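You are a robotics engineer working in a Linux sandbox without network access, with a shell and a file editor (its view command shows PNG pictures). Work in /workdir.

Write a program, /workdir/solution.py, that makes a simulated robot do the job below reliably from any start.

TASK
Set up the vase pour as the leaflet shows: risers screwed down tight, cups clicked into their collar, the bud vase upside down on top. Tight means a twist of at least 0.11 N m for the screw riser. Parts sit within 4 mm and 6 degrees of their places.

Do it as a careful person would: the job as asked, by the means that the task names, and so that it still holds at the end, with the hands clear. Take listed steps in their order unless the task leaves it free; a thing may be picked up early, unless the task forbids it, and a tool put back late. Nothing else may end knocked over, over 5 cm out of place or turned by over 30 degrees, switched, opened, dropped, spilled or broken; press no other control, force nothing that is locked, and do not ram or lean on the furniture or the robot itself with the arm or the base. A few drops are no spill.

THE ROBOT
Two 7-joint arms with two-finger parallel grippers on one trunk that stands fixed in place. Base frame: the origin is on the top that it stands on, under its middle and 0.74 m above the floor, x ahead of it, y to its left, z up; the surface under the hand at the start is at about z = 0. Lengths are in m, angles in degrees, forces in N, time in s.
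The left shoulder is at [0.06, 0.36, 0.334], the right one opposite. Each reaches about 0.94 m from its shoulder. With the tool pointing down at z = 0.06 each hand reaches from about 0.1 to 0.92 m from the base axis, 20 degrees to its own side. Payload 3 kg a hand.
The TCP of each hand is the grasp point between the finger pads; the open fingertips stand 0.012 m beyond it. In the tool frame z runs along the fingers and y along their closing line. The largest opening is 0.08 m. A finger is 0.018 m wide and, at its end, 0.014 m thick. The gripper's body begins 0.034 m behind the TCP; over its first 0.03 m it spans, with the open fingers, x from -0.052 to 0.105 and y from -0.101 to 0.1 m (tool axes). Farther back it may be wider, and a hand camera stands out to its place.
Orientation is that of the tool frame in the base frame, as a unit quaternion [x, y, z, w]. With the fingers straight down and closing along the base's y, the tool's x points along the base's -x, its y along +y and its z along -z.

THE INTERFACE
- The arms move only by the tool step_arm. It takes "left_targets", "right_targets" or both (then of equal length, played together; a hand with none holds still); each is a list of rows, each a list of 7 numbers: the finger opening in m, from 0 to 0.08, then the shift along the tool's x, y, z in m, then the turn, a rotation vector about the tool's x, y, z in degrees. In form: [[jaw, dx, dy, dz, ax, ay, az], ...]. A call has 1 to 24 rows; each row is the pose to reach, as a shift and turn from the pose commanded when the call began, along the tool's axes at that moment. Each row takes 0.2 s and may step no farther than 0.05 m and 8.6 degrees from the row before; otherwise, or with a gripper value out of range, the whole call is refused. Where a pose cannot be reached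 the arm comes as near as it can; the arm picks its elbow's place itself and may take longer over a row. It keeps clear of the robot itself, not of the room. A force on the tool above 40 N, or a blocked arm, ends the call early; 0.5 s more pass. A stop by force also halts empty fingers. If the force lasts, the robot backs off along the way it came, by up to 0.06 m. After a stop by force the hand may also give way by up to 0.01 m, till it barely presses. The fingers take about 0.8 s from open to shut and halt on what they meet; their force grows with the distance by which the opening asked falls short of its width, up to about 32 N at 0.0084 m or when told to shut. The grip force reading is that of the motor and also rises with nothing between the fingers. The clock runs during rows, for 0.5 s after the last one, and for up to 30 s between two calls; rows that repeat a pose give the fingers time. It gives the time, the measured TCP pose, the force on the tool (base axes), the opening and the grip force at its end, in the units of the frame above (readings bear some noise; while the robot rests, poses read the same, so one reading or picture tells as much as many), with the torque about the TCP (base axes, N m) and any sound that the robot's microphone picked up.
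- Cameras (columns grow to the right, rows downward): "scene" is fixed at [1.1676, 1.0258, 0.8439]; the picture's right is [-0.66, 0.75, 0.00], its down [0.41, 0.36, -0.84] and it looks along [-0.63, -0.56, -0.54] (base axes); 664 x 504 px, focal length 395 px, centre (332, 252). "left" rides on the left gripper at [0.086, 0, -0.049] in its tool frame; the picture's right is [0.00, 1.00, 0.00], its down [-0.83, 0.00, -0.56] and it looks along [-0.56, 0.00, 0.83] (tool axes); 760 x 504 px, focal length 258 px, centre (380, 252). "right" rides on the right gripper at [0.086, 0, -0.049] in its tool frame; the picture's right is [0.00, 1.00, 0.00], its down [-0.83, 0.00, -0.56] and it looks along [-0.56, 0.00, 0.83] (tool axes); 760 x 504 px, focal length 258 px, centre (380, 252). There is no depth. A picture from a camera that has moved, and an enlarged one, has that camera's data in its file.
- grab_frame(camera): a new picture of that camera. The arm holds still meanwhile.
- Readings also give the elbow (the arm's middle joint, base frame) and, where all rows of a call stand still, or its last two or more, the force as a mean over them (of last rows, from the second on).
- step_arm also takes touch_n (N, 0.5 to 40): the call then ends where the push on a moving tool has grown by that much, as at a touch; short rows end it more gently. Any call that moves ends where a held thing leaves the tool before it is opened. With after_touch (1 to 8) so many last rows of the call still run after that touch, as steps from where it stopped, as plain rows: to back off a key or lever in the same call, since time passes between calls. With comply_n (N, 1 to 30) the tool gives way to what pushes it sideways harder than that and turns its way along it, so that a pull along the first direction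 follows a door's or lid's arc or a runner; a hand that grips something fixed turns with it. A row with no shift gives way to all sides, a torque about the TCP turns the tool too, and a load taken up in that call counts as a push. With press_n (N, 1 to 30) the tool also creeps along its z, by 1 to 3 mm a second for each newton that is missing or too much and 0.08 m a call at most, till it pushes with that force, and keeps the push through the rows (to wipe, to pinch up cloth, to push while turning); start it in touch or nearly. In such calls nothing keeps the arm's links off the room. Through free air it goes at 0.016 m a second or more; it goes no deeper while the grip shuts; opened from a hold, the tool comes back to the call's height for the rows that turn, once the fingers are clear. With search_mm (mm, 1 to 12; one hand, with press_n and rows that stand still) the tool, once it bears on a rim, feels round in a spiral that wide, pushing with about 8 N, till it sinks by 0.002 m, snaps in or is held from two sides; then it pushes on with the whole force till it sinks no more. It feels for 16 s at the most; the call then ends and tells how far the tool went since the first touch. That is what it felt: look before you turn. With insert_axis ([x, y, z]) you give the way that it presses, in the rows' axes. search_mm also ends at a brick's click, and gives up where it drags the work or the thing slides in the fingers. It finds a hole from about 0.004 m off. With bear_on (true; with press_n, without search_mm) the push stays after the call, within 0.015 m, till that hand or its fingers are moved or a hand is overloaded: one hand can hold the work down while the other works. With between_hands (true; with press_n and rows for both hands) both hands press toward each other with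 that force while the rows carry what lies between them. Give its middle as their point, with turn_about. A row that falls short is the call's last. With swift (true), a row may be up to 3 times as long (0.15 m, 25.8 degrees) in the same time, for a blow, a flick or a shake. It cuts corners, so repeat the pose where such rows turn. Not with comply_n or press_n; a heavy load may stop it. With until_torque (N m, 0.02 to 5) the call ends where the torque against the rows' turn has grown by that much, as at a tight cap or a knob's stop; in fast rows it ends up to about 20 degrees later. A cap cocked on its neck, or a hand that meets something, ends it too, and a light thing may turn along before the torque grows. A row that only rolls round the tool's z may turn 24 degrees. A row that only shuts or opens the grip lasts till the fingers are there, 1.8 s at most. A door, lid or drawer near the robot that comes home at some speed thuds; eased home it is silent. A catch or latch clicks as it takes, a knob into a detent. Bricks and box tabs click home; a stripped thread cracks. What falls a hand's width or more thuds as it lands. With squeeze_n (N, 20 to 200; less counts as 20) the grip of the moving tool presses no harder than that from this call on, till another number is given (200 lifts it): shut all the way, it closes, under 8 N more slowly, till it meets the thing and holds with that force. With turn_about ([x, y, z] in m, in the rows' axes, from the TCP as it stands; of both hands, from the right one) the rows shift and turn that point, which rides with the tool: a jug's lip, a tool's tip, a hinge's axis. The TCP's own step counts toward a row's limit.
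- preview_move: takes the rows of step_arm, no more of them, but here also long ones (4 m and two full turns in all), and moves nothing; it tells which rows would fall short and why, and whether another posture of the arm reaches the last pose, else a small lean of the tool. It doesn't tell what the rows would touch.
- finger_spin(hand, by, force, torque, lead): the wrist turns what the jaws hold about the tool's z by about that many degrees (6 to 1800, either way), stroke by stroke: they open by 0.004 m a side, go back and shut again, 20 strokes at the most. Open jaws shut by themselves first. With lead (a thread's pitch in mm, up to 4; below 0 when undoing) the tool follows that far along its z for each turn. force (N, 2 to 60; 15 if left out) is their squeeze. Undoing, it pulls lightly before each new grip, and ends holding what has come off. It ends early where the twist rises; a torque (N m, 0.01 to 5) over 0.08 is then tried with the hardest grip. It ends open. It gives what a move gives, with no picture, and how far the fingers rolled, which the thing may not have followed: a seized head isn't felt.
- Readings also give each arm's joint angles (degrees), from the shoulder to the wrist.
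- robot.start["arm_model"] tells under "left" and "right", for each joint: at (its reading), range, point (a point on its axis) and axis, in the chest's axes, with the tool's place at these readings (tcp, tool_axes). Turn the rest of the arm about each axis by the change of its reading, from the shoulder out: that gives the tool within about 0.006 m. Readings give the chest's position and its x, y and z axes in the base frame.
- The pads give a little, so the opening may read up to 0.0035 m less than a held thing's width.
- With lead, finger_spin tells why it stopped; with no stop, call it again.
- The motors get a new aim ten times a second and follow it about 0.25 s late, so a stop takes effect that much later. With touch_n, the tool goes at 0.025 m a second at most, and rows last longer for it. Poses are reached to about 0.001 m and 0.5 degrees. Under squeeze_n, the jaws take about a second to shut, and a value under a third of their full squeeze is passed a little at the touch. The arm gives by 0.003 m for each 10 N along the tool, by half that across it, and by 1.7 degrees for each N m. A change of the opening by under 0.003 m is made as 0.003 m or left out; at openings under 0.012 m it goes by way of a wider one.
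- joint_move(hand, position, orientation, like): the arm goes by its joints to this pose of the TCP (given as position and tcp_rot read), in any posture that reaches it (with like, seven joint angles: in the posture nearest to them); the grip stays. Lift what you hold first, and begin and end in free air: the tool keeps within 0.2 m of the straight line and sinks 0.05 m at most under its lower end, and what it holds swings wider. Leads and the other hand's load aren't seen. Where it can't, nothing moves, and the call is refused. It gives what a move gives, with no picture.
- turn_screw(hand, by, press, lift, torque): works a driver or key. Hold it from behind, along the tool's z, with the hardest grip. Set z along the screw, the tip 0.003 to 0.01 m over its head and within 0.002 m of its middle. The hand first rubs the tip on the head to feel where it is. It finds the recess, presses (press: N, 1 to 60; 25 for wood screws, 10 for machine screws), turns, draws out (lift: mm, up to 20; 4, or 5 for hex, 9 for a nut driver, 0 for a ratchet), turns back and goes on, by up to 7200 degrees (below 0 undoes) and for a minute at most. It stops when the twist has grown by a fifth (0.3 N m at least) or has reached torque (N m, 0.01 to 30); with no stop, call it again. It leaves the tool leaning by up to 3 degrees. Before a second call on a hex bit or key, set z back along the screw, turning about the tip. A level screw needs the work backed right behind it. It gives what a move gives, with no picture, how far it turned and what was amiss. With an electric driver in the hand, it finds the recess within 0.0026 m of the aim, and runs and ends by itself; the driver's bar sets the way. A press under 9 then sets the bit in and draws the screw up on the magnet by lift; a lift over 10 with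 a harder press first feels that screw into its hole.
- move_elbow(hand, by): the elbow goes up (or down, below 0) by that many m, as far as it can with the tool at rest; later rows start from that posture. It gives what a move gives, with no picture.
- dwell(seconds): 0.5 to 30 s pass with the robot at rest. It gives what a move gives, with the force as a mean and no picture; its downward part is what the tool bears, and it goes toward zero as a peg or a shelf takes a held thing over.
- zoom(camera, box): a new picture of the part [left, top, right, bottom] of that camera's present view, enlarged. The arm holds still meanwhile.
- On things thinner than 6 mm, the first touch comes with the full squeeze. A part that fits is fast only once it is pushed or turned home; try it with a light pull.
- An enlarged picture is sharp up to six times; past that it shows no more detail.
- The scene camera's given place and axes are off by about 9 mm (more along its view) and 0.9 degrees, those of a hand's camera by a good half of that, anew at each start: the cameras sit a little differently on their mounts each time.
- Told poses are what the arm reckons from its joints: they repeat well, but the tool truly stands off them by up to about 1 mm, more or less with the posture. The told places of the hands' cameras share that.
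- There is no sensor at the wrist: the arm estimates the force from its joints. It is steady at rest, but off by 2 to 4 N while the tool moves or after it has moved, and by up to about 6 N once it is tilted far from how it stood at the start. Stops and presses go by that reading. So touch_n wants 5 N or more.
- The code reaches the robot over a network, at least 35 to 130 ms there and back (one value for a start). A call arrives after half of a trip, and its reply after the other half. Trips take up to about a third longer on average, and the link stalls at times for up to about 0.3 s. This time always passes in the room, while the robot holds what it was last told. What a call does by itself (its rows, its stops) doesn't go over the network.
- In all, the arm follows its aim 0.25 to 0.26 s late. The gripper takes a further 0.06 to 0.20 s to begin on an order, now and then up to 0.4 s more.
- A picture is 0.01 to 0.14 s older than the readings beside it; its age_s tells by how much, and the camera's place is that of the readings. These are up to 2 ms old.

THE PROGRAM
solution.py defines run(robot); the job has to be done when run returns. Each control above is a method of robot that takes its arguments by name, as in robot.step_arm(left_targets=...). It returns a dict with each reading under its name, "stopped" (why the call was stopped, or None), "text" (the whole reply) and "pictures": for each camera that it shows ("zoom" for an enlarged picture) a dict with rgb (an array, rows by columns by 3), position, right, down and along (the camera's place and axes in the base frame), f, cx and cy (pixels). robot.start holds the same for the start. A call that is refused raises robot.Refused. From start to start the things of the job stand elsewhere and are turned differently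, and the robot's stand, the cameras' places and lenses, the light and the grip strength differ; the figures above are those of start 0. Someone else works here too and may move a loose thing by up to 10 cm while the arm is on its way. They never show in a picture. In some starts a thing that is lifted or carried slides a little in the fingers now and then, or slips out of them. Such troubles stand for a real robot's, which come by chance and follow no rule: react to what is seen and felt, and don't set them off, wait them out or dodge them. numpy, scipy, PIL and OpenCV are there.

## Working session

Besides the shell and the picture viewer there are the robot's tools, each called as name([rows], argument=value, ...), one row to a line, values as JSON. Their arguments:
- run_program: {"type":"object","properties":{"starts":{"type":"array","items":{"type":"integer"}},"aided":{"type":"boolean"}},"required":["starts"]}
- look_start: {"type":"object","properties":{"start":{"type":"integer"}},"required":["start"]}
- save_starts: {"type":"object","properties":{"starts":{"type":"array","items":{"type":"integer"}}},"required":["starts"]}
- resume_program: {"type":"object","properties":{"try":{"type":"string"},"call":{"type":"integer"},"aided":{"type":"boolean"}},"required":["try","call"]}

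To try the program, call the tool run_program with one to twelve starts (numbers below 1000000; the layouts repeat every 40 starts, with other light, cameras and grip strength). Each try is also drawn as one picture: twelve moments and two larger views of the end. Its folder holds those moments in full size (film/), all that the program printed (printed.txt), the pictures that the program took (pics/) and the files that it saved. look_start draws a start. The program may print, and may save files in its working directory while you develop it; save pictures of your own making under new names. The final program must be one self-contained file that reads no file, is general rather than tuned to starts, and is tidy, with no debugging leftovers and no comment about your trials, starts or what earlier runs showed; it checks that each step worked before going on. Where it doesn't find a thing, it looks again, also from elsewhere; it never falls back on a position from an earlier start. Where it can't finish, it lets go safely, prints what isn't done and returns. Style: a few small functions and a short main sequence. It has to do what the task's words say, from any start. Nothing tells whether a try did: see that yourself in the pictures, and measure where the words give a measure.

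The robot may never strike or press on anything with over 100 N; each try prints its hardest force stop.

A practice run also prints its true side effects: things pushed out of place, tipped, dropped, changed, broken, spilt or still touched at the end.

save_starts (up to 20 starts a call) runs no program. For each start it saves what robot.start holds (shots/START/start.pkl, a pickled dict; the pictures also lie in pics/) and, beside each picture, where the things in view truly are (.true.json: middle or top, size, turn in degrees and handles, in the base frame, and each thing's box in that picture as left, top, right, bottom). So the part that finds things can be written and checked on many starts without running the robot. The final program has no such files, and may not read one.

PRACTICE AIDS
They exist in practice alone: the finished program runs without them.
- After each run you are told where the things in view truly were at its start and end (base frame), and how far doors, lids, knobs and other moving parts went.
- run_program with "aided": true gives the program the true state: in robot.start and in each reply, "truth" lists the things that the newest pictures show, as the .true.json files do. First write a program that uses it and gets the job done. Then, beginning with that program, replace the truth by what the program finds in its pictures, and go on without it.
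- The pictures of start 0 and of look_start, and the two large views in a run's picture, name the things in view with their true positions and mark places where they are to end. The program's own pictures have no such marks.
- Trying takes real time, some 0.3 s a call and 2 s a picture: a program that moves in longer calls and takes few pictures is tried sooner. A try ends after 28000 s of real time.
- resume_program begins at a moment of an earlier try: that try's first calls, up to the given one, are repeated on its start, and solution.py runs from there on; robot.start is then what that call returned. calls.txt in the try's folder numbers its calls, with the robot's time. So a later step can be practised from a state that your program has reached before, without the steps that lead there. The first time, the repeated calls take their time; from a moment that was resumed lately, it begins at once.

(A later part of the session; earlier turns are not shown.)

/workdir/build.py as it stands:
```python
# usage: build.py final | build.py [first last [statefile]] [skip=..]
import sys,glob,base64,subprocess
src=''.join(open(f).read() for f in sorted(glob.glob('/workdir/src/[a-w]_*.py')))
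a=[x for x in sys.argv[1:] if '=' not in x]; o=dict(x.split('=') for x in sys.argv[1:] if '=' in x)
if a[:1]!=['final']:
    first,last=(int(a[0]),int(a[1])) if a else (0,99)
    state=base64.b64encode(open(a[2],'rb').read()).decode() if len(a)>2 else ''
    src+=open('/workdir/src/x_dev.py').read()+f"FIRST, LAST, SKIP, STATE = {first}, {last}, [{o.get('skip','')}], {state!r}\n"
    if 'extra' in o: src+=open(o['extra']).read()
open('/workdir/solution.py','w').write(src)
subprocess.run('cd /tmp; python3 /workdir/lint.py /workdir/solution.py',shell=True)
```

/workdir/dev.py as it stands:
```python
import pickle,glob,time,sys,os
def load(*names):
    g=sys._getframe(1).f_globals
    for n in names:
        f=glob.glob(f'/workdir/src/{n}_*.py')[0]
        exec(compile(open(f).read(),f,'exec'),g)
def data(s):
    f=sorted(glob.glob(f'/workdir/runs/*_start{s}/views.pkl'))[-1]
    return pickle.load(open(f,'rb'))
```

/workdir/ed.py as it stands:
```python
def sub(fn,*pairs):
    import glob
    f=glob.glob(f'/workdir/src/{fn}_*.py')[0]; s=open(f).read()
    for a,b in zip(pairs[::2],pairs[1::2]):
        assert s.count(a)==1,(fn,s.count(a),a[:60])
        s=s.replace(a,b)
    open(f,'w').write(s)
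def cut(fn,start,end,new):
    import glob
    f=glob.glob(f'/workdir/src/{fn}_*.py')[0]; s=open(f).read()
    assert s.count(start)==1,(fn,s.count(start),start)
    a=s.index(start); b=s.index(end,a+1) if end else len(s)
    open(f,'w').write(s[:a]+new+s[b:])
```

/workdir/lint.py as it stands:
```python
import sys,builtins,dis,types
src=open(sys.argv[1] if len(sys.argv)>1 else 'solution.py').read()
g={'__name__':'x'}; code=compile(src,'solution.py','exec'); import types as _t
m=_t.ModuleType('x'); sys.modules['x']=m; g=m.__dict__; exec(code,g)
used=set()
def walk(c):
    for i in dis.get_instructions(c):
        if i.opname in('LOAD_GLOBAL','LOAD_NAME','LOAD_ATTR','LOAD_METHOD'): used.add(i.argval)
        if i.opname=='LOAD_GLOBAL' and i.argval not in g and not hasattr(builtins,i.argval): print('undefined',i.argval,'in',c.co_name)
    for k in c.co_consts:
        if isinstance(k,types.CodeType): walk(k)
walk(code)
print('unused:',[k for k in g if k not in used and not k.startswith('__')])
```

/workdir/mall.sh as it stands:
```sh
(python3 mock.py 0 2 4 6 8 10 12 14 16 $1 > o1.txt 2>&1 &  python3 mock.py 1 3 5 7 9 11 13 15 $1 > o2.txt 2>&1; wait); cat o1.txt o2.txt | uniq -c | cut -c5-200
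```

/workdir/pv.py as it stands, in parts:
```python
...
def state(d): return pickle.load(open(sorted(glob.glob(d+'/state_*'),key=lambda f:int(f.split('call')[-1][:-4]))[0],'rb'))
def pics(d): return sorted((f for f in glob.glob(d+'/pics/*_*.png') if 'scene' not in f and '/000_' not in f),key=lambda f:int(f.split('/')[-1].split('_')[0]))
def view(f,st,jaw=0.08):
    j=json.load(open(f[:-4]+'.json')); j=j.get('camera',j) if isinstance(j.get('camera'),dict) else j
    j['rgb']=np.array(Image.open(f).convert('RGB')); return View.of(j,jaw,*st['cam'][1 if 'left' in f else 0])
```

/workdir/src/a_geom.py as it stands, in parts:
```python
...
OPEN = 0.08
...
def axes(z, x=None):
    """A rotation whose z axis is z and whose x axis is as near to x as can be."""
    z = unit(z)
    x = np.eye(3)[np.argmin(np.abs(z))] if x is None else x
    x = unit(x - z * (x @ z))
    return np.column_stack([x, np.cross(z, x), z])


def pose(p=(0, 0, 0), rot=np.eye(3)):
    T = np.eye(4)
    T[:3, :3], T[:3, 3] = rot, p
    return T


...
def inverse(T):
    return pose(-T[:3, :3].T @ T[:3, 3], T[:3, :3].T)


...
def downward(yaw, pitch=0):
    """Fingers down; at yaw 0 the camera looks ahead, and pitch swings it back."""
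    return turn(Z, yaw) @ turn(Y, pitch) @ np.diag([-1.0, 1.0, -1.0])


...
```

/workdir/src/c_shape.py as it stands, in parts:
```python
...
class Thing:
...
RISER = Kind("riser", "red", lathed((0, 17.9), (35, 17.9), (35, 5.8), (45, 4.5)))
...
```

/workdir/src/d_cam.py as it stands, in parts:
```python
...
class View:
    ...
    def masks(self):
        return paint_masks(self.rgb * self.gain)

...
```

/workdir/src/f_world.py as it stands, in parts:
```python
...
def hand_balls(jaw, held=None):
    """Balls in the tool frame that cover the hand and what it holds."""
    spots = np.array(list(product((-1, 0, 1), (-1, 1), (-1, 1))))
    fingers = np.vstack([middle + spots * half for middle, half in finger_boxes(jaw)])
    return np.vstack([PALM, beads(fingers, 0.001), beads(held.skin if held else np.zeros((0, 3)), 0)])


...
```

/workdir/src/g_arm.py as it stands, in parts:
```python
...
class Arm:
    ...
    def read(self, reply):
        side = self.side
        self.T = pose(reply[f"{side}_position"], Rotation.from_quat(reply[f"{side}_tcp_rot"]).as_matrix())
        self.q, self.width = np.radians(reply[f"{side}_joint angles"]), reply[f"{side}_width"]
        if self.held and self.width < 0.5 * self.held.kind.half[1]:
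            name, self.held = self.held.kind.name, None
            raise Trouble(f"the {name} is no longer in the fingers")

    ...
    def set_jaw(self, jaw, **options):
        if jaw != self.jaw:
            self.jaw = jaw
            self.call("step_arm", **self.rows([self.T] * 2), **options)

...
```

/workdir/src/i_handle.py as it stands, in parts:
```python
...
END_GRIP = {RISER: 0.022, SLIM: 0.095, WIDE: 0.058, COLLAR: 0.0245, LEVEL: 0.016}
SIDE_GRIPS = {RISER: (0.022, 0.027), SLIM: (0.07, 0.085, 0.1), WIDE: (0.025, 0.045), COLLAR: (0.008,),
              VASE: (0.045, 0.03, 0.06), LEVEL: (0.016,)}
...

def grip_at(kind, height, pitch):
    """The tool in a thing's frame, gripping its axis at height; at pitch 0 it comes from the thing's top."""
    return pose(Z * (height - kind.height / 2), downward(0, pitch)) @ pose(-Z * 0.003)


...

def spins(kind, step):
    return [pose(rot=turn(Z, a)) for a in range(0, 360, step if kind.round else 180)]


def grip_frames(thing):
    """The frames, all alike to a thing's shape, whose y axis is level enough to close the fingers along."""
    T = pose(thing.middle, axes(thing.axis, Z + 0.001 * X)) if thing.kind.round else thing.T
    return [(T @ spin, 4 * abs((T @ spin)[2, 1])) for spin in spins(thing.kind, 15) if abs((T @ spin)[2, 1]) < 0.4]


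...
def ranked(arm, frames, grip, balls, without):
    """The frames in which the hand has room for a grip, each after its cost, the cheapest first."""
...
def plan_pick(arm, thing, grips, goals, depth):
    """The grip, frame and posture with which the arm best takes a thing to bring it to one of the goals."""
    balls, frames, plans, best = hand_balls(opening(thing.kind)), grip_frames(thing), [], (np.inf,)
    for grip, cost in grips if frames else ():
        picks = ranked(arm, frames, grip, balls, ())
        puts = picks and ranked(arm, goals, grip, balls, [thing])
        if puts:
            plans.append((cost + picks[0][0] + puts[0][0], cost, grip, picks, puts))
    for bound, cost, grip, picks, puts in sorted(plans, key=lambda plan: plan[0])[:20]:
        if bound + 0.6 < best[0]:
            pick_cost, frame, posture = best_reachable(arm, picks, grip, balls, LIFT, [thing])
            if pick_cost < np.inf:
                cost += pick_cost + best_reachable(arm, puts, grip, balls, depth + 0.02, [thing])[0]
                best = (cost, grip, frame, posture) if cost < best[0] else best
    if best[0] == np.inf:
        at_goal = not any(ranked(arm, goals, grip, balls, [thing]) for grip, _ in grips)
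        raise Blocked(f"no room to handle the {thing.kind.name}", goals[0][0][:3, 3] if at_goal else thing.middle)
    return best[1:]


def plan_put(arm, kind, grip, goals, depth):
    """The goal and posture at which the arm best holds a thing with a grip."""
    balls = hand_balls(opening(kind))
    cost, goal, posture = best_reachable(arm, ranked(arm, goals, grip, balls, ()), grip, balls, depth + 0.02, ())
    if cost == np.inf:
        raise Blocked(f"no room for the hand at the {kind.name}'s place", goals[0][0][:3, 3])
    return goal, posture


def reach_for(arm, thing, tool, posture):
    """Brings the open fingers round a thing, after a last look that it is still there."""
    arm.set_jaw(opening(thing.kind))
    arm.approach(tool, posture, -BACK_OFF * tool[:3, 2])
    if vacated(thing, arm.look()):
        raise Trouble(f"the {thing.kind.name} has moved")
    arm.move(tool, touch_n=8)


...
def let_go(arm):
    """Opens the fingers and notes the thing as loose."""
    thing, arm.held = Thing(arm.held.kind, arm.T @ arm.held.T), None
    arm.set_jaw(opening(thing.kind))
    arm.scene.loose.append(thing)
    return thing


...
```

```bash
cd /workdir && python3 - <<'E'
from ed import *
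cut('i','def grip_at(','def spins(','''def grip_at(kind, height, pitch, short=0.003):
    """The tool in a thing's frame, a little short of its axis at height; at pitch 0 it comes from the thing's top."""
    return pose(Z * (height - kind.height / 2), downward(0, pitch)) @ pose(-Z * short)


def end_grips(kind):
    return [(grip_at(kind, END_GRIP[kind], pitch), abs(pitch) / 8) for pitch in (0, 10, -10, 20, -20, 30, -30)]


def side_grips(kind):
    """Grips across a thing's axis, each with its cost; shallow ones and, on a riser, those end to end come last."""
    grips = [(grip_at(kind, height, pitch), 0.2 * rank)
             for rank, height in enumerate(SIDE_GRIPS[kind]) for pitch in np.arange(-180, 180, 7.5)]
    grips += [(grip_at(kind, SIDE_GRIPS[kind][0], pitch, 0.007), 1.5) for pitch in (75, 90, 105, -75, -90, -105)]
    return grips + [(pose(X * 0.003, axes(-X, side * Y)), 2.5) for side in (-1, 1) if kind is RISER]


def opening(kind, grip):
    return min(OPEN, np.ptp(kind.skin @ grip[:3, 1]) + 0.015)


''')
sub('i','''    balls, frames, plans, best = hand_balls(opening(thing.kind)), grip_frames(thing), [], (np.inf,)
    for grip, cost in grips if frames else ():
        picks =''','''    frames, plans, best = grip_frames(thing), [], (np.inf,)
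    for grip, cost in grips if frames else ():
        balls = hand_balls(opening(thing.kind, grip))
        picks =''',
'cost, grip, picks, puts))','cost, grip, balls, picks, puts))',
'for bound, cost, grip, picks, puts in','for bound, cost, grip, balls, picks, puts in',
'''not any(ranked(arm, goals, grip, balls, [thing]) for grip, _ in grips)''','''not any(ranked(arm, goals, grip, hand_balls(opening(thing.kind, grip)), [thing]) for grip, _ in grips)''',
'''    balls = hand_balls(opening(kind))
    cost, goal''','''    balls = hand_balls(opening(kind, grip))
    cost, goal''',
'''    arm.set_jaw(opening(thing.kind))
    arm.approach''','''    arm.set_jaw(opening(thing.kind, inverse(thing.T) @ tool))
    arm.approach''',
'''    thing, arm.held = Thing(arm.held.kind, arm.T @ arm.held.T), None
    arm.set_jaw(opening(thing.kind))
''','''    held, arm.held = arm.held, None
    thing = Thing(held.kind, arm.T @ held.T)
    arm.set_jaw(opening(held.kind, inverse(held.T)))
''')
s=open('mock.py').read()
open('mock.py','w').write(s)
E
bash mall.sh
```

```text
  1 0 sim 925 s, calls 170, pics 52, cpu 10 built 4
  1 2 sim 899 s, calls 152, pics 48, cpu 6 built 4
  1 Trying again: no room to handle the riser
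  1 4 sim 953 s, calls 189, pics 58, cpu 13 built 4
  1 Trying again: no room to handle the riser
  1 6 sim 955 s, calls 189, pics 58, cpu 14 built 4
  1 8 sim 916 s, calls 167, pics 52, cpu 7 built 4
  1 10 sim 944 s, calls 177, pics 52, cpu 10 built 4
  1 12 sim 931 s, calls 173, pics 52, cpu 9 built 4
  1 14 sim 926 s, calls 172, pics 52, cpu 9 built 4
  3 Trying again: no room to handle the riser
  1 16 sim 1010 s, calls 227, pics 70, cpu 11 built 4
  1 1 sim 871 s, calls 134, pics 44, cpu 5 built 4
  1 Trying again: no room to handle the riser
  1 3 sim 949 s, calls 188, pics 58, cpu 11 built 4
  1 5 sim 926 s, calls 171, pics 52, cpu 10 built 4
  1 7 sim 933 s, calls 172, pics 52, cpu 9 built 4
  1 Trying again: no room to handle the riser
  1 9 sim 921 s, calls 169, pics 54, cpu 12 built 4
  1 Trying again: no room to handle the riser
  1 11 sim 942 s, calls 183, pics 58, cpu 8 built 4
  1 13 sim 926 s, calls 171, pics 52, cpu 7 built 4
  3 Trying again: no room to handle the riser
  1 15 sim 1000 s, calls 221, pics 70, cpu 11 built 4
```

```bash
cd /workdir && python3 build.py 0 1
```

```text
unused: ['move_together']
```

run_program(starts=[0,14], aided=true)

```text
start 0: the program ran to its end; ended at 797 s after 352 calls; force stops 0; side effects: none; picture: runs/016_start0/film.png
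truly, at the start (base frame, m): drip pan middle [0.529, 0.01, 0.014], turned -153.0 degrees; white canvas middle [0.583, 0.303, 0.045], turned 88.0 degrees; pocket level middle [0.6, -0.212, 0.023], turned -173.0 degrees; wide cup middle [0.395, 0.333, 0.047], turned -55.0 degrees; bud vase middle [0.377, 0.509, 0.027], turned -168.0 degrees; screw riser middle [0.679, -0.376, 0.026], turned -74.0 degrees; screw riser middle [0.662, -0.277, 0.026], turned 133.0 degrees; screw riser middle [0.571, -0.392, 0.026], turned 23.0 degrees; screw riser middle [0.591, -0.274, 0.026], turned 149.0 degrees; cup collar middle [0.472, -0.364, 0.022], turned 97.0 degrees; slim cup middle [0.511, -0.241, 0.026], turned 176.0 degrees; parts board middle [0.54, -0.295, 0.005], turned 97.0 degrees; parts board middle [0.533, 0.305, 0.025], turned 88.0 degrees; paint-stained t-shirt middle [0.29, -0.535, 0.054], its own corners (two of the hem, then the upper outer ends) [[0.269, -0.629, 0.002], [0.273, -0.592, 0.001], [0.368, -0.634, 0.021], [0.306, -0.63, 0.002]], the middle of its top edge [0.289, -0.486, 0.099], 12% lying open
truly, at the end (base frame, m): drip pan middle [0.524, 0.009, 0.014], turned -157.0 degrees; white canvas middle [0.583, 0.303, 0.045], turned 88.0 degrees; pocket level middle [0.6, -0.212, 0.023], turned -173.0 degrees; wide cup middle [0.395, 0.333, 0.047], turned -55.0 degrees; bud vase middle [0.377, 0.509, 0.027], turned -168.0 degrees; screw riser middle [0.568, 0.069, 0.035], turned 54.0 degrees; screw riser middle [0.662, -0.277, 0.026], turned 133.0 degrees; screw riser middle [0.571, -0.392, 0.026], turned 23.0 degrees; screw riser middle [0.591, -0.274, 0.026], turned 149.0 degrees; cup collar middle [0.472, -0.364, 0.022], turned 97.0 degrees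; slim cup middle [0.511, -0.241, 0.026], turned 176.0 degrees; paint-stained t-shirt middle [0.29, -0.535, 0.054], its own corners (two of the hem, then the upper outer ends) [[0.269, -0.629, 0.002], [0.273, -0.592, 0.001], [0.368, -0.634, 0.021], [0.306, -0.63, 0.002]], the middle of its top edge [0.289, -0.486, 0.099], 12% lying open; parts board middle [0.533, 0.305, 0.025], turned 88.0 degrees; parts board middle [0.54, -0.295, 0.005], turned 97.0 degrees
Not done (the riser is not down on its nut): screw a riser down; screw a riser down; screw a riser down; screw a riser down

start 14: the program crashed; ended at 235 s after 155 calls; force stops 0; side effects: none; picture: runs/016_start14/film.png
truly, at the start (base frame, m): drip pan middle [0.591, -0.036, 0.014], turned 0.0 degrees; white canvas middle [0.638, 0.252, 0.045], turned 91.0 degrees; pocket level middle [0.698, -0.222, 0.023], turned 157.0 degrees; wide cup middle [0.448, 0.195, 0.047], turned -146.0 degrees; bud vase middle [0.479, 0.356, 0.061], turned -46.0 degrees; screw riser middle [0.625, -0.367, 0.026], turned 176.0 degrees; screw riser middle [0.631, -0.298, 0.026], turned 120.0 degrees; screw riser middle [0.629, -0.437, 0.026], turned 125.0 degrees; screw riser middle [0.534, -0.312, 0.026], turned -111.0 degrees; cup collar middle [0.491, -0.413, 0.022], turned -17.0 degrees; slim cup middle [0.497, -0.221, 0.026], turned 165.0 degrees; parts board middle [0.58, -0.33, 0.005], turned 90.0 degrees; leaflet middle [0.26, -0.137, 0.133], turned 103.0 degrees; parts board middle [0.588, 0.251, 0.025], turned 91.0 degrees; paint-stained t-shirt middle [0.34, -0.585, 0.054], its own corners (two of the hem, then the upper outer ends) [[0.319, -0.679, 0.002], [0.323, -0.642, 0.001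], [0.418, -0.683, 0.021], [0.356, -0.68, 0.002]], the middle of its top edge [0.339, -0.536, 0.099], 12% lying open
truly, at the end (base frame, m): drip pan middle [0.591, -0.036, 0.014], turned 0.0 degrees; white canvas middle [0.638, 0.252, 0.045], turned 91.0 degrees; pocket level middle [0.698, -0.222, 0.023], turned 157.0 degrees; wide cup middle [0.448, 0.195, 0.047], turned -146.0 degrees; bud vase middle [0.479, 0.356, 0.061], turned -46.0 degrees; screw riser middle [0.625, -0.367, 0.026], turned 176.0 degrees; screw riser middle [0.631, -0.298, 0.026], turned 120.0 degrees; screw riser middle [0.654, -0.501, 0.023], turned 134.0 degrees; screw riser middle [0.49, -0.088, 0.023], turned -70.0 degrees; cup collar middle [0.491, -0.413, 0.022], turned -17.0 degrees; slim cup middle [0.497, -0.221, 0.026], turned 165.0 degrees; parts board middle [0.58, -0.33, 0.005], turned 90.0 degrees; paint-stained t-shirt middle [0.34, -0.585, 0.054], its own corners (two of the hem, then the upper outer ends) [[0.319, -0.679, 0.002], [0.323, -0.642, 0.001], [0.418, -0.683, 0.021], [0.356, -0.68, 0.002]], the middle of its top edge [0.339, -0.536, 0.099], 12% lying open; parts board middle [0.588, 0.251, 0.025], turned 91.0 degrees
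Not done (the right hand was held up): screw a riser down; screw a riser down; screw a riser down; screw a riser down
Traceback (most recent call last):
  File "solution.py", line 1363, in run
    try: _run(Spy(robot))
         ~~~~^^^^^^^^^^^^
  File "solution.py", line 1297, in run
    arm.park()
    ~~~~~~~~^^
  File "solution.py", line 798, in park
    return self.travel(rest, posture)
           ~~~~~~~~~~~^^^^^^^^^^^^^^^
  File "solution.py", line 786, in travel
    raise Trouble(f"no free way for the {self.side} arm")
<run_path>.Trouble: no free way for the right arm
```

```bash
cd /workdir; grep -v "joint_move\|^     " runs/016_start0/log.txt | cut -c1-210 | sed -n 1,75p
```

```text
0|0 === STEP 0 outer cpu 0
39|58 survey 
39|58 === STEP 1 fit_riser cpu 27
43|78 refit riser [679.3 -376.2 27.6] tilt 89.8 yaw -162.6 | err [0.3 -0.2 1.6] tilt 90 yaw -74.0 sup 0.80 moved [-0.1 -0.0 0.5]
43|78 plan right riser tool tilt 15 cam z -0.26 pitch 75 at [674.3 -377.8 29.7]
44|81    step_arm  r [670.4 -266.0 182.3] w50.2 F[0.1, -1.7, 0.0] Tz0.05 
47|86    step_arm {'touch_n': 8} r [674.2 -378.3 29.3] w50.2 F[-0.9, 0.6, 2.7] Tz0.06 
48|87    step_arm {'squeeze_n': 200} r [674.2 -378.3 29.3] w35.0 F[-0.8, 0.7, 2.7] Tz0.06 
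49|89    step_arm  r [674.7 -378.1 69.9] w35.0 F[-1.1, 1.0, -1.6] Tz0.02 
50|90    step_arm  r [674.1 -378.1 159.4] w35.0 F[-0.6, 0.3, 0.0] Tz-0.11 
53|95    step_arm  r [419.2 -232.5 59.0] w34.6 F[-1.7, -1.1, -0.3] Tz0.45 
54|95 held changed 14.1 in tool [-4.6 -0.0 7.4] pitch 53.2 riser [421.7 -236.8 51.8] tilt 13.8 yaw 120.3 | err [1.7 -2.8 -0.2] tilt 12 yaw 30.0
55|97    step_arm  r [419.5 -233.0 110.3] w34.6 F[-0.6, -1.0, -2.3] Tz0.3 
57|100    step_arm  r [344.5 -233.3 52.6] w34.6 F[-0.9, -0.2, 1.2] Tz0.28 
58|100 held changed 0.9 in tool [-4.0 0.0 6.9] pitch 53.1 riser [345.6 -235.1 44.9] tilt 7.8 yaw -62.4 | err [2.6 -2.1 -1.1] tilt 34 yaw 30.0
59|101    step_arm  r [343.6 -233.3 38.7] w34.6 F[0.8, -0.4, 1.8] Tz0.11 
60|102    step_arm {'touch_n': 5} r [344.1 -232.7 35.1] w34.6 F[-0.2, -0.3, 3.2] Tz0.27 ["stopped in row 3 (right hand): the force on the tool changed by as much as was asked; the commanded pose now lies on the
60|102 lowered, above goal 2.7
61|104    step_arm  r [344.1 -232.7 35.0] w49.8 F[0.0, -0.2, 2.8] Tz0.26 
62|105    step_arm  r [322.8 -196.0 77.6] w49.8 F[-0.5, -0.4, -1.5] Tz0.21 
63|106    step_arm  r [322.9 -196.1 77.4] w79.8 F[-1.0, -0.7, -1.3] Tz0.25 
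67|111 refit riser [327.6 -205.8 26.7] tilt 0.0 yaw 0.0 | err [1.6 -1.8 3.7] tilt 0 yaw 30.0 sup 0.63 moved [-17.4 28.7 1.5]
72|118 plan right riser tool tilt 0 cam z -0.00 pitch 0 at [327.6 -205.8 29.2]
73|121    step_arm  r [457.3 162.6 235.1] w50.5 F[1.0, -1.7, 1.7] Tz-0.01 
76|127    step_arm  r [327.7 -204.6 88.9] w50.5 F[-0.1, 0.0, 2.6] Tz0.1 
78|130    step_arm {'touch_n': 8} r [327.8 -205.8 29.1] w50.5 F[-0.1, -2.5, 1.8] Tz0.11 
79|131    step_arm {'squeeze_n': 200} r [327.7 -205.8 29.2] w34.2 F[0.0, -1.7, 1.7] Tz0.2 
80|133    step_arm  r [327.3 -206.7 69.3] w34.2 F[0.0, -0.6, -0.3] Tz-0.09 
81|136    step_arm  r [326.1 -206.5 330.2] w34.2 F[-0.9, -0.6, -0.5] Tz0.01 
84|144    step_arm  r [569.3 73.8 72.8] w34.2 F[-0.3, -0.4, 0.4] Tz0.07 
85|144 held changed 9.0 in tool [-1.9 -0.0 7.6] pitch 7.9 riser [571.0 74.7 65.2] tilt 7.9 yaw -153.7 | err [2.0 0.7 -0.8] tilt 0 yaw 26.0
87|146 held changed 2.0 in tool [-3.1 -0.0 8.1] pitch 5.9 riser [569.0 74.5 69.7] tilt 2.3 yaw 60.8 | err [2.0 2.5 -1.3] tilt 8 yaw 56.0
88|147    step_arm  r [568.9 71.6 64.9] w34.2 F[0.9, -0.8, 1.4] Tz0.11 
89|149    step_arm {'touch_n': 5} r [567.8 71.9 58.2] w34.2 F[0.7, -0.9, 2.1] Tz0.11 ["stopped in row 7 (right hand): the force on the tool changed by as much as was asked; the commanded pose now lies on the ro
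89|149 lowered, above goal 7.3
90|154    step_arm {'press_n': 8, 'search_mm': 4} r [569.7 74.4 49.4] w34.2 F[0.9, 1.7, -0.8] Tz0.22 ['the right tool went since the first touch: [0.0018, 0.0029, -0.0087]', 'stopped in row 3 (right hand): it s
91|156    step_arm  r [569.7 74.4 49.3] w50.2 F[-0.1, 0.5, 1.6] Tz0.2 
92|157    step_arm  r [572.4 78.8 109.9] w50.2 F[0.3, -1.2, -0.2] Tz0.06 
93|158    step_arm  r [572.6 78.8 109.8] w50.2 F[0.3, -1.1, -0.3] Tz0.07 
96|163    step_arm {'touch_n': 8} r [570.7 76.4 43.2] w50.2 F[-0.5, -0.1, 1.2] Tz0.06 
97|229    finger_spin {'by': 1200, 'torque': 0.25, 'lead': 1.25} r [568.3 73.9 40.7] w53.2 F[0.3, 0.1, 0.9] Tz0.03 ['fingers rolled: 1040.0', 'strokes: 7']
98|292    finger_spin {'by': 1200, 'torque': 0.25, 'lead': 1.25} r [568.9 74.0 37.7] w52.1 F[-1.2, -1.4, 0.4] Tz0.14 ['fingers rolled: 900.0', 'strokes: 6']
99|328    finger_spin {'by': 1200, 'torque': 0.25, 'lead': 1.25} r [568.3 73.9 36.9] w52.8 F[0.7, -0.2, 0.4] Tz-0.12 ['fingers rolled: 208.0', 'strokes: 4', 'stopped: the twist at the wrist rose to the torque a
100|330    step_arm  r [568.4 73.3 96.6] w52.8 F[0.6, 0.0, -0.9] Tz0.01 
101|331    step_arm  r [568.5 73.3 96.5] w79.8 F[0.5, 0.0, -0.7] Tz0.01 
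102|332    step_arm  r [568.6 74.0 109.8] w79.8 F[0.7, -0.7, 1.4] Tz-0.02 
106|335 refit riser [568.7 71.6 25.5] tilt 180.0 yaw 0.0 | err [-0.3 0.6 -9.5] tilt 0 yaw 57.0 sup 0.68 moved [-2.4 -4.8 -15.5]
106|335 PRINT Trying again: the riser is not down on its nut
123|356 survey 
124|361    step_arm  r [481.3 -439.5 312.4] w51.7 F[-0.2, -1.7, -0.8] Tz0.08 
127|366    step_arm {'touch_n': 8} r [568.9 70.8 37.4] w51.7 F[0.7, 0.4, 0.1] Tz0.08 
128|380    finger_spin {'by': 1200, 'torque': 0.25, 'lead': 1.25} r [569.3 71.2 37.3] w53.6 F[0.5, -0.6, -0.1] Tz0.12 ['fingers rolled: 2.0', 'strokes: 2', 'stopped: the twist at the wrist rose to the torque as
129|381    step_arm  r [568.8 70.7 96.8] w53.6 F[1.0, -0.5, -0.1] Tz0.09 
130|382    step_arm  r [569.0 70.8 97.1] w79.4 F[0.9, -0.6, -0.2] Tz0.16 
134|386 refit riser [568.8 71.3 25.3] tilt 180.0 yaw 0.0 | err [-0.2 0.3 -9.7] tilt 0 yaw 57.0 sup 0.69 moved [-0.1 -0.2 -9.8]
134|386 PRINT Trying again: the riser is not down on its nut
150|406 survey 
151|410    step_arm  r [481.3 -439.7 312.2] w52.4 F[0.0, -2.0, -0.6] Tz-0.01 
154|415    step_arm {'touch_n': 8} r [568.7 69.3 40.2] w52.4 F[-0.3, -1.3, 1.1] Tz0.08 
155|428    finger_spin {'by': 1200, 'torque': 0.25, 'lead': 1.25} r [569.0 69.8 40.2] w53.6 F[-1.2, 0.0, -0.2] Tz0.06 ['fingers rolled: 2.0', 'strokes: 2', 'stopped: the twist at the wrist rose to the torque as
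156|430    step_arm  r [568.4 69.3 100.3] w53.6 F[-0.1, 0.2, -0.9] Tz0.01 
157|431    step_arm  r [568.5 69.5 100.7] w79.8 F[-0.2, 0.6, -1.1] Tz0.01 
161|435 refit riser [568.7 71.5 25.2] tilt 180.0 yaw 0.0 | err [-0.3 0.5 -9.8] tilt 0 yaw 56.0 sup 0.69 moved [0.1 1.9 -11.7]
161|435 PRINT Trying again: the riser is not down on its nut
177|454 survey 
178|459    step_arm  r [481.7 -439.7 311.9] w50.5 F[0.7, -2.0, -1.8] Tz-0.02 
181|464    step_arm {'touch_n': 8} r [568.7 70.2 39.4] w50.5 F[-1.0, 0.3, 1.1] Tz0.13 
182|478    finger_spin {'by': 1200, 'torque': 0.25, 'lead': 1.25} r [568.9 69.9 39.4] w54.7 F[0.6, -0.7, 0.7] Tz-0.05 ['fingers rolled: 2.0', 'strokes: 2', 'stopped: the twist at the wrist rose to the torque as
183|479    step_arm  r [568.2 69.7 98.8] w54.7 F[1.3, -0.3, -0.5] Tz0.02 
184|480    step_arm  r [568.3 69.8 99.0] w79.8 F[1.2, -0.3, -0.4] Tz0.04 
188|484 refit riser [568.6 71.2 25.4] tilt 180.0 yaw 0.0 | err [-0.4 0.2 -9.6] tilt 0 yaw 57.0 sup 0.68 moved [-0.4 1.0 -11.2]
188|484 PRINT Trying again: the riser is not down on its nut
204|504 survey 
205|509    step_arm  r [481.5 -439.8 312.1] w52.8 F[0.8, -1.1, -0.2] Tz0.08 
208|516    step_arm {'touch_n': 8} r [567.5 71.3 36.8] w52.8 F[-1.4, -0.8, 2.5] Tz0.03 
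```

```bash
cd /workdir && grep -v "joint_move\|^     " runs/016_start14/log.txt | cut -c1-210 | sed -n 1,75p
```

```text
0|0 === STEP 0 outer cpu 0
39|60 survey 
39|60 === STEP 1 fit_riser cpu 27
43|81 refit riser [533.9 -312.5 26.3] tilt 88.7 yaw 159.2 | err [-0.1 -0.5 0.3] tilt 90 yaw -111.0 sup 0.82 moved [-0.1 0.2 0.3]
43|81 plan right riser tool tilt 21 cam z -0.36 pitch 67 at [533.4 -312.3 30.1]
44|85    step_arm  r [570.5 -198.3 153.8] w51.0 F[-1.1, 2.3, -0.8] Tz0.08 
46|88    step_arm  r [513.7 -304.3 85.8] w51.0 F[0.9, 1.5, 0.7] Tz-0.21 
48|92    step_arm {'touch_n': 8} r [532.2 -312.9 29.7] w51.0 F[1.8, 2.0, -1.0] Tz-0.16 
49|93    step_arm {'squeeze_n': 200} r [532.2 -312.9 29.8] w35.2 F[1.9, 1.9, -0.8] Tz-0.16 
50|94    step_arm  r [532.3 -312.2 70.1] w35.2 F[0.5, 1.5, -0.8] Tz-0.25 
51|96    step_arm  r [532.3 -311.1 159.5] w35.2 F[0.2, 1.2, -0.6] Tz-0.2 
54|102    step_arm  r [468.1 -326.3 57.3] w35.2 F[-1.2, 2.9, -0.2] Tz0.49 
55|102 held changed 0.7 in tool [0.4 0.0 3.3] pitch 68.1 riser [465.6 -324.9 55.6] tilt 16.9 yaw 149.8 | err [0.6 0.1 1.6] tilt 18 yaw -121.0
56|103    step_arm  r [466.3 -326.0 43.1] w35.2 F[-2.0, 3.2, -0.7] Tz0.49 
57|104    step_arm {'touch_n': 5} r [467.6 -326.9 39.4] w35.2 F[-2.2, 2.1, 0.0] Tz0.43 
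58|106    step_arm {'touch_n': 5} r [468.3 -327.2 38.6] w35.2 F[-1.7, 3.6, 0.0] Tz0.6 ["stopped in row 4 (right hand): the force on the tool changed by as much as was asked; the commanded pose now lies on the r
58|106 lowered, above goal 1.4
59|107    step_arm  r [468.3 -327.2 38.5] w50.0 F[-1.8, 3.8, -0.4] Tz0.64 
60|108    step_arm  r [508.0 -350.8 75.8] w50.0 F[-2.1, 4.2, 0.5] Tz0.73 
61|110    step_arm  r [508.8 -350.7 75.9] w80.0 F[-2.3, 2.8, 1.1] Tz0.62 
62|112    step_arm  r [508.5 -350.8 229.7] w80.0 F[-1.9, 2.1, 0.3] Tz0.42 
64|114    step_arm  r [522.4 -431.2 160.8] w80.0 F[-0.6, 0.7, -0.6] Tz0.12 
67|117 refit riser [469.5 -328.6 32.1] tilt 0.0 yaw 0.0 | err [-0.5 -0.6 0.1] tilt 0 yaw -123.0 sup 0.86 moved [3.7 -2.8 -0.8]
71|122 plan right riser tool tilt 0 cam z -0.00 pitch 0 at [469.5 -328.6 34.0]
72|125    step_arm  r [537.8 122.3 235.7] w50.0 F[-0.4, 0.8, -0.6] Tz0.04 
76|132    step_arm {'touch_n': 8} r [469.9 -328.5 33.5] w50.0 F[0.4, 0.8, -1.9] Tz0.1 
77|133    step_arm {'squeeze_n': 200} r [469.8 -328.5 33.4] w35.8 F[0.3, 0.8, -1.8] Tz0.1 
78|135    step_arm  r [470.2 -327.7 74.0] w35.8 F[-1.2, 2.3, -2.0] Tz0.0 
79|136    step_arm  r [469.4 -327.6 110.0] w35.8 F[1.0, 1.7, -0.8] Tz0.08 
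81|140    step_arm  r [527.4 -73.9 73.7] w35.8 F[0.5, 1.8, -0.3] Tz0.01 
82|140 held changed 17.4 in tool [-6.0 0.0 7.2] pitch -25.1 riser [531.6 -69.6 66.6] tilt 24.9 yaw 45.2 | err [4.6 4.4 -5.4] tilt 0 yaw -123.0
84|142 held changed 14.1 in tool [-4.1 0.0 5.3] pitch 4.3 riser [525.8 -76.6 71.6] tilt 29.5 yaw -149.5 | err [4.8 2.4 -1.4] tilt 25 yaw -137.0
85|143    step_arm  r [520.6 -79.1 109.8] w35.8 F[0.9, 1.6, -1.3] Tz-0.07 
87|146    step_arm  r [524.5 -77.0 76.1] w35.8 F[0.5, 1.2, 0.2] Tz-0.01 
88|146 held changed 8.7 in tool [-6.8 0.0 6.7] pitch -9.9 riser [530.0 -73.8 68.9] tilt 14.1 yaw 30.0 | err [6.0 3.2 -5.1] tilt 4 yaw -138.0
90|148 held changed 1.2 in tool [-7.4 0.0 7.4] pitch -10.7 riser [528.8 -74.7 70.0] tilt 0.8 yaw 35.9 | err [6.8 4.3 -4.0] tilt 10 yaw -138.0
91|149    step_arm  r [519.3 -80.0 62.5] w35.8 F[-0.8, 0.3, -0.2] Tz-0.03 
92|151    step_arm {'touch_n': 5} r [521.1 -79.1 50.8] w35.8 F[0.8, 0.8, 0.2] Tz-0.04 
93|152    step_arm {'touch_n': 5} r [521.1 -79.1 50.8] w35.8 F[-0.4, 0.8, -0.4] Tz-0.05 ["stopped in row 3 (right hand): the force on the tool changed by as much as was asked; the commanded pose now lies on the
93|152 lowered, above goal 2.4
94|153    step_arm  r [521.1 -79.1 50.7] w49.8 F[-0.2, 0.9, -0.9] Tz-0.05 
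95|154    step_arm  r [510.9 -84.6 109.9] w49.8 F[0.2, 1.8, -1.3] Tz-0.08 
96|156    step_arm  r [511.0 -84.5 109.7] w49.8 F[0.1, 1.8, -1.2] Tz-0.1 
98|157 PRINT Trying again: the riser has moved
99|158    step_arm  r [528.5 -75.1 107.1] w64.8 F[-0.5, 1.8, 0.5] Tz-0.02 
100|160    step_arm  r [528.0 -74.5 167.7] w64.8 F[-0.4, 1.6, 0.5] Tz-0.07 
101|161    step_arm  r [528.0 -74.6 167.8] w79.8 F[-0.2, 1.7, 0.5] Tz-0.1 
117|179 survey 
121|187 refit riser [628.6 -437.8 27.4] tilt 90.3 yaw 36.0 | err [-0.4 -0.8 1.4] tilt 90 yaw 125.0 sup 0.74 moved [-0.0 0.5 0.8]
121|187 plan right riser tool tilt 47 cam z 0.69 pitch 45 at [630.2 -437.3 28.7]
122|189    step_arm  r [611.1 -319.3 154.9] w50.8 F[-0.4, -0.5, 0.0] Tz0.09 
125|194    step_arm {'touch_n': 8} r [630.4 -437.4 28.5] w50.8 F[-0.8, 1.3, -1.4] Tz0.26 
126|196    step_arm {'squeeze_n': 200} r [630.7 -437.2 29.1] w34.4 F[-2.0, 2.4, -0.5] Tz0.41 
127|197    step_arm  r [630.3 -437.3 68.7] w34.2 F[-0.6, 0.5, -1.9] Tz0.2 
128|198    step_arm  r [629.9 -437.3 160.2] w34.2 F[-1.2, 1.4, 0.7] Tz0.28 
131|204    step_arm  r [658.9 -490.5 46.4] w34.2 F[0.5, 1.2, -0.7] Tz0.1 
132|204 held changed 15.4 in tool [-11.3 0.0 8.3] pitch -52.7 riser [671.0 -483.5 46.5] tilt 15.6 yaw 29.0 | err [10.0 5.5 1.5] tilt 8 yaw 104.0
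133|205    step_arm  r [658.3 -490.1 110.2] w34.2 F[-0.4, 2.0, -2.8] Tz-0.03 
136|210    step_arm  r [672.6 -496.6 46.3] w34.2 F[-2.1, 3.9, -0.9] Tz0.39 
137|210 held changed 7.6 in tool [-6.5 -0.0 5.6] pitch -47.5 riser [665.2 -492.3 45.7] tilt 10.7 yaw 149.5 | err [-4.8 2.7 1.7] tilt 8 yaw -136.0
138|212    step_arm  r [671.6 -496.7 109.2] w34.2 F[-1.3, 2.2, 0.2] Tz0.39 
140|215    step_arm  r [655.7 -497.2 48.3] w34.2 F[0.5, 3.2, -1.1] Tz0.14 
141|215 held changed 2.6 in tool [-8.3 -0.0 6.5] pitch -48.7 riser [661.0 -488.1 47.1] tilt 17.0 yaw 60.2 | err [4.0 6.9 1.1] tilt 13 yaw 134.0
142|216    step_arm  r [654.6 -499.1 33.2] w34.2 F[0.1, 1.7, -1.0] Tz0.19 
143|217    step_arm {'touch_n': 5} r [654.6 -499.2 29.3] w34.2 F[-0.1, 1.7, -0.2] Tz0.12 
144|218    step_arm {'touch_n': 5} r [654.8 -499.4 27.7] w34.2 F[-0.7, 1.4, 4.1] Tz0.2 
144|218 lowered, above goal 0.2
145|220    step_arm  r [654.7 -499.5 27.6] w50.2 F[1.0, 0.5, -0.9] Tz0.21 
146|222    step_arm  r [638.6 -527.0 75.9] w50.2 F[-1.5, 2.7, 0.4] Tz0.07 
147|223    step_arm  r [638.5 -527.0 75.8] w80.0 F[-1.4, 2.7, 0.5] Tz0.05 
147|223 PRINT Trying again: no free way for the right arm
148|229    step_arm  r [624.1 -539.3 112.5] w80.0 F[-0.7, 2.6, 0.5] Tz0.02 ['the right wrist leant on something, up to 35 N', 'stops so far: 1', 'stopped in row 4 (right hand): the arm was blocked (hand on some
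148|229 PRINT Trying again: the right hand was held up
149|230    step_arm  r [622.3 -537.2 114.4] w80.0 F[-0.6, 2.3, -0.6] Tz0.09 ['the right wrist leant on something, up to 29 N', 'stops so far: 2', 'stopped in row 2 (right hand): the arm was blocked; the command
149|230 PRINT Trying again: the right hand was held up
```

```bash
cd /workdir && cat pv.py mont.py tv.py; ls runs/016_start14/pics | head -60 | tr '\n' ' '; ls runs/016_start14
```

```text
# helpers: views from a run's saved pictures
from dev import *
load('a','b','c','d','e','f','g','h','i')
import json
from PIL import Image
exec('def draw'+open('tv.py').read().split('def draw')[1])
KINDS={k.name:k for k in(RISER,SLIM,WIDE,COLLAR,VASE,LEVEL,CANVAS,PAN,BOARD,LEAFLET)}
def state(d): return pickle.load(open(sorted(glob.glob(d+'/state_*'),key=lambda f:int(f.split('call')[-1][:-4]))[0],'rb'))
def pics(d): return sorted((f for f in glob.glob(d+'/pics/*_*.png') if 'scene' not in f and '/000_' not in f),key=lambda f:int(f.split('/')[-1].split('_')[0]))
def view(f,st,jaw=0.08):
    j=json.load(open(f[:-4]+'.json')); j=j.get('camera',j) if isinstance(j.get('camera'),dict) else j
    j['rgb']=np.array(Image.open(f).convert('RGB')); return View.of(j,jaw,*st['cam'][1 if 'left' in f else 0])
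import sys,glob
from PIL import Image, ImageDraw
# usage: mont.py dir cols scale ids...
d,cols,sc=sys.argv[1],int(sys.argv[2]),float(sys.argv[3])
fs=[]
for i in sys.argv[4:]:
    fs+=sorted(glob.glob(f'{d}/pics/{int(i):03d}_*.png')) if i.isdigit() else sorted(glob.glob(f'{d}/{i}'))
w,h=int(760*sc),int(504*sc)
W=Image.new('RGB',(w*cols,h*((len(fs)+cols-1)//cols)))
for k,f in enumerate(fs):
    im=Image.open(f).convert('RGB'); im.thumbnail((w,h),Image.LANCZOS) if sc<=1 else None
    ImageDraw.Draw(im).text((2,2),f.split('/')[-1],fill=(255,255,0))
    W.paste(im,((k%cols)*w,(k//cols)*h))
W.save('/workdir/m.png')
from dev import *
load('a','b','c','d','e','f')
def views(s):
    out,truth,start=data(s); R=[]
    fn=f'cache/fix{s}.pkl'
    if not os.path.exists(fn):
        F={}
        for side in('right','left'):
            F[side]=calibrate([View.of(p,OPEN,np.eye(4),1) for sd,tag,p in out if sd==side and tag!='zoom'])
        pickle.dump(F,open(fn,'wb'))
    F=pickle.load(open(fn,'rb'))
    for sd,tag,p in out:
        if tag!='zoom':
            v=View.of(p,OPEN,*F[sd]); v.tag=tag; v.side=sd; R.append(v)
    return R,[t for t in truth if t['centre'][2]>-0.1]
def draw(v,th,im,col=(0,255,255)):
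    for lo,hi in th.kind.pieces:
        ar=np.array([heading(a) for a in np.arange(2.5,360,5)])
        P=np.vstack([np.sign(ar)*[x,y,0]+r*ar+[0,sh,z] for z,x,y,r,sh in(lo,hi)])
        u=v.project(apply(th.T,P)); cv2.polylines(im,[cv2.convexHull((u*16).astype(np.int32))],True,col,1,cv2.LINE_AA,4)
NAMES={'screw riser':RISER,'slim cup':SLIM,'wide cup':WIDE,'cup collar':COLLAR,'bud vase':VASE,'pocket level':LEVEL,'white canvas':CANVAS,'drip pan':PAN,'parts board':BOARD,'leaflet':LEAFLET}
000_left.json 000_left.png 000_right.json 000_right.png 000_scene.json 000_scene.png 004_right.json 004_right.png 007_right.json 007_right.png 010_right.json 010_right.png 012_right.json 012_right.png 014_right.json 014_right.png 017_right.json 017_right.png 019_right.json 019_right.png 022_right.json 022_right.png 024_right.json 024_right.png 027_left.json 027_left.png 030_left.json 030_left.png 033_left.json 033_left.png 035_left.json 035_left.png 037_left.json 037_left.png 040_left.json 040_left.png 042_left.json 042_left.png 045_left.json 045_left.png 047_left.json 047_left.png 050_right.json 050_right.png 052_right.json 052_right.png 057_right.json 057_right.png 067_right.json 067_right.png 079_right.json 079_right.png 082_right.json 082_right.png 084_right.json 084_right.png 086_right.json 086_right.png 091_right.json 091_right.png calls.txt
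film
film.png
log.txt
pics
printed.txt
solution.py
state_0_call39.pkl
```

```bash
cd /workdir && ls runs/016_start14/pics | grep png | sed -n 21,60p | tr '\n' ' '; sed -n 75,100p runs/016_start14/calls.txt | cut -c1-150
```

```text
047_left.png 050_right.png 052_right.png 057_right.png 067_right.png 079_right.png 082_right.png 084_right.png 086_right.png 091_right.png 100_right.png 102_right.png 106_right.png 109_right.png 118_right.png 123_right.png 126_right.png 128_right.png 130_right.png 132_left.png 135_left.png 137_left.png 139_left.png 142_right.png 144_right.png 147_right.png 156_right.png 162_right.png 166_right.png 75 129.0 s grab_frame
76 132.0 s step_arm
77 133.4 s step_arm
78 134.8 s step_arm
79 135.8 s step_arm
80 138.1 s joint_move
81 139.8 s step_arm
82 139.8 s grab_frame
83 141.8 s joint_move
84 141.8 s grab_frame
85 143.0 s step_arm
86 144.9 s joint_move
87 145.9 s step_arm
88 146.0 s grab_frame
89 147.5 s joint_move
90 147.5 s grab_frame
91 148.6 s step_arm
92 150.6 s step_arm
93 151.8 s step_arm
94 152.9 s step_arm
95 154.5 s step_arm
96 155.5 s step_arm
97 156.7 s joint_move
98 156.8 s grab_frame
99 158.0 s step_arm
100 159.5 s step_arm
```

```bash
cd /workdir && cat > t11.py <<'E'
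from pv import *
d=sys.argv[1]; st=state(d); P=pics(d)
calls=[int(l.split()[0]) for l in open(d+'/calls.txt') if 'grab_frame' in l]
ims=[]
for c in map(int,sys.argv[2:]):
    f=P[calls.index(c)]; v=view(f,st,0.035); im=v.rgb.copy()
    for ct in cv2.findContours(v.masks['red']&v.clear,cv2.RETR_LIST,cv2.CHAIN_APPROX_NONE)[0]: cv2.polylines(im,[ct],True,(0,255,0),1)
    ims.append(np.vstack([cv2.resize(x[130:330,280:480],None,fx=2,fy=2,interpolation=cv2.INTER_CUBIC) for x in(v.rgb,im)]))
Image.fromarray(np.hstack(ims)).save('m.png')
E
python3 t11.py runs/016_start14 55 82 84 132
```

```text
(no output)
```

View /workdir/m.png

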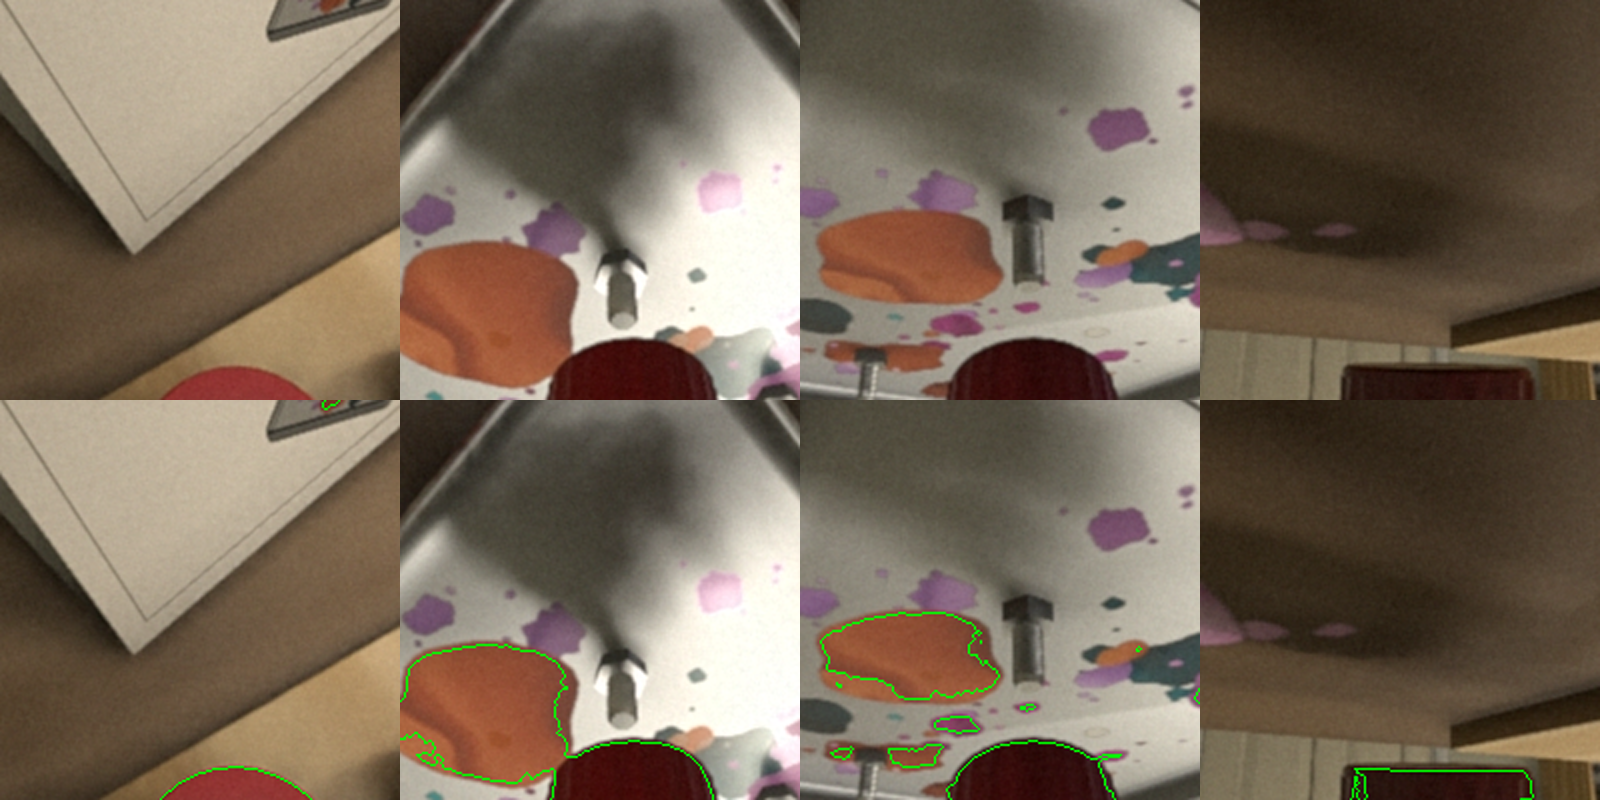

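```bash
cd /workdir && sed -i 's/x\[130:330,280:480\]/x[290:490,280:480]/' t11.py && python3 t11.py runs/016_start14 55 82 84 132 && cp m.png m2.png && python3 t11.py runs/016_start0 54 58 85 87 && python3 -c "
from PIL import Image; import numpy as np
a=np.array(Image.open('m2.png')); b=np.array(Image.open('m.png')); Image.fromarray(np.vstack([a[400:],b[400:]])).save('m.png')"
```

```text
(no output)
```

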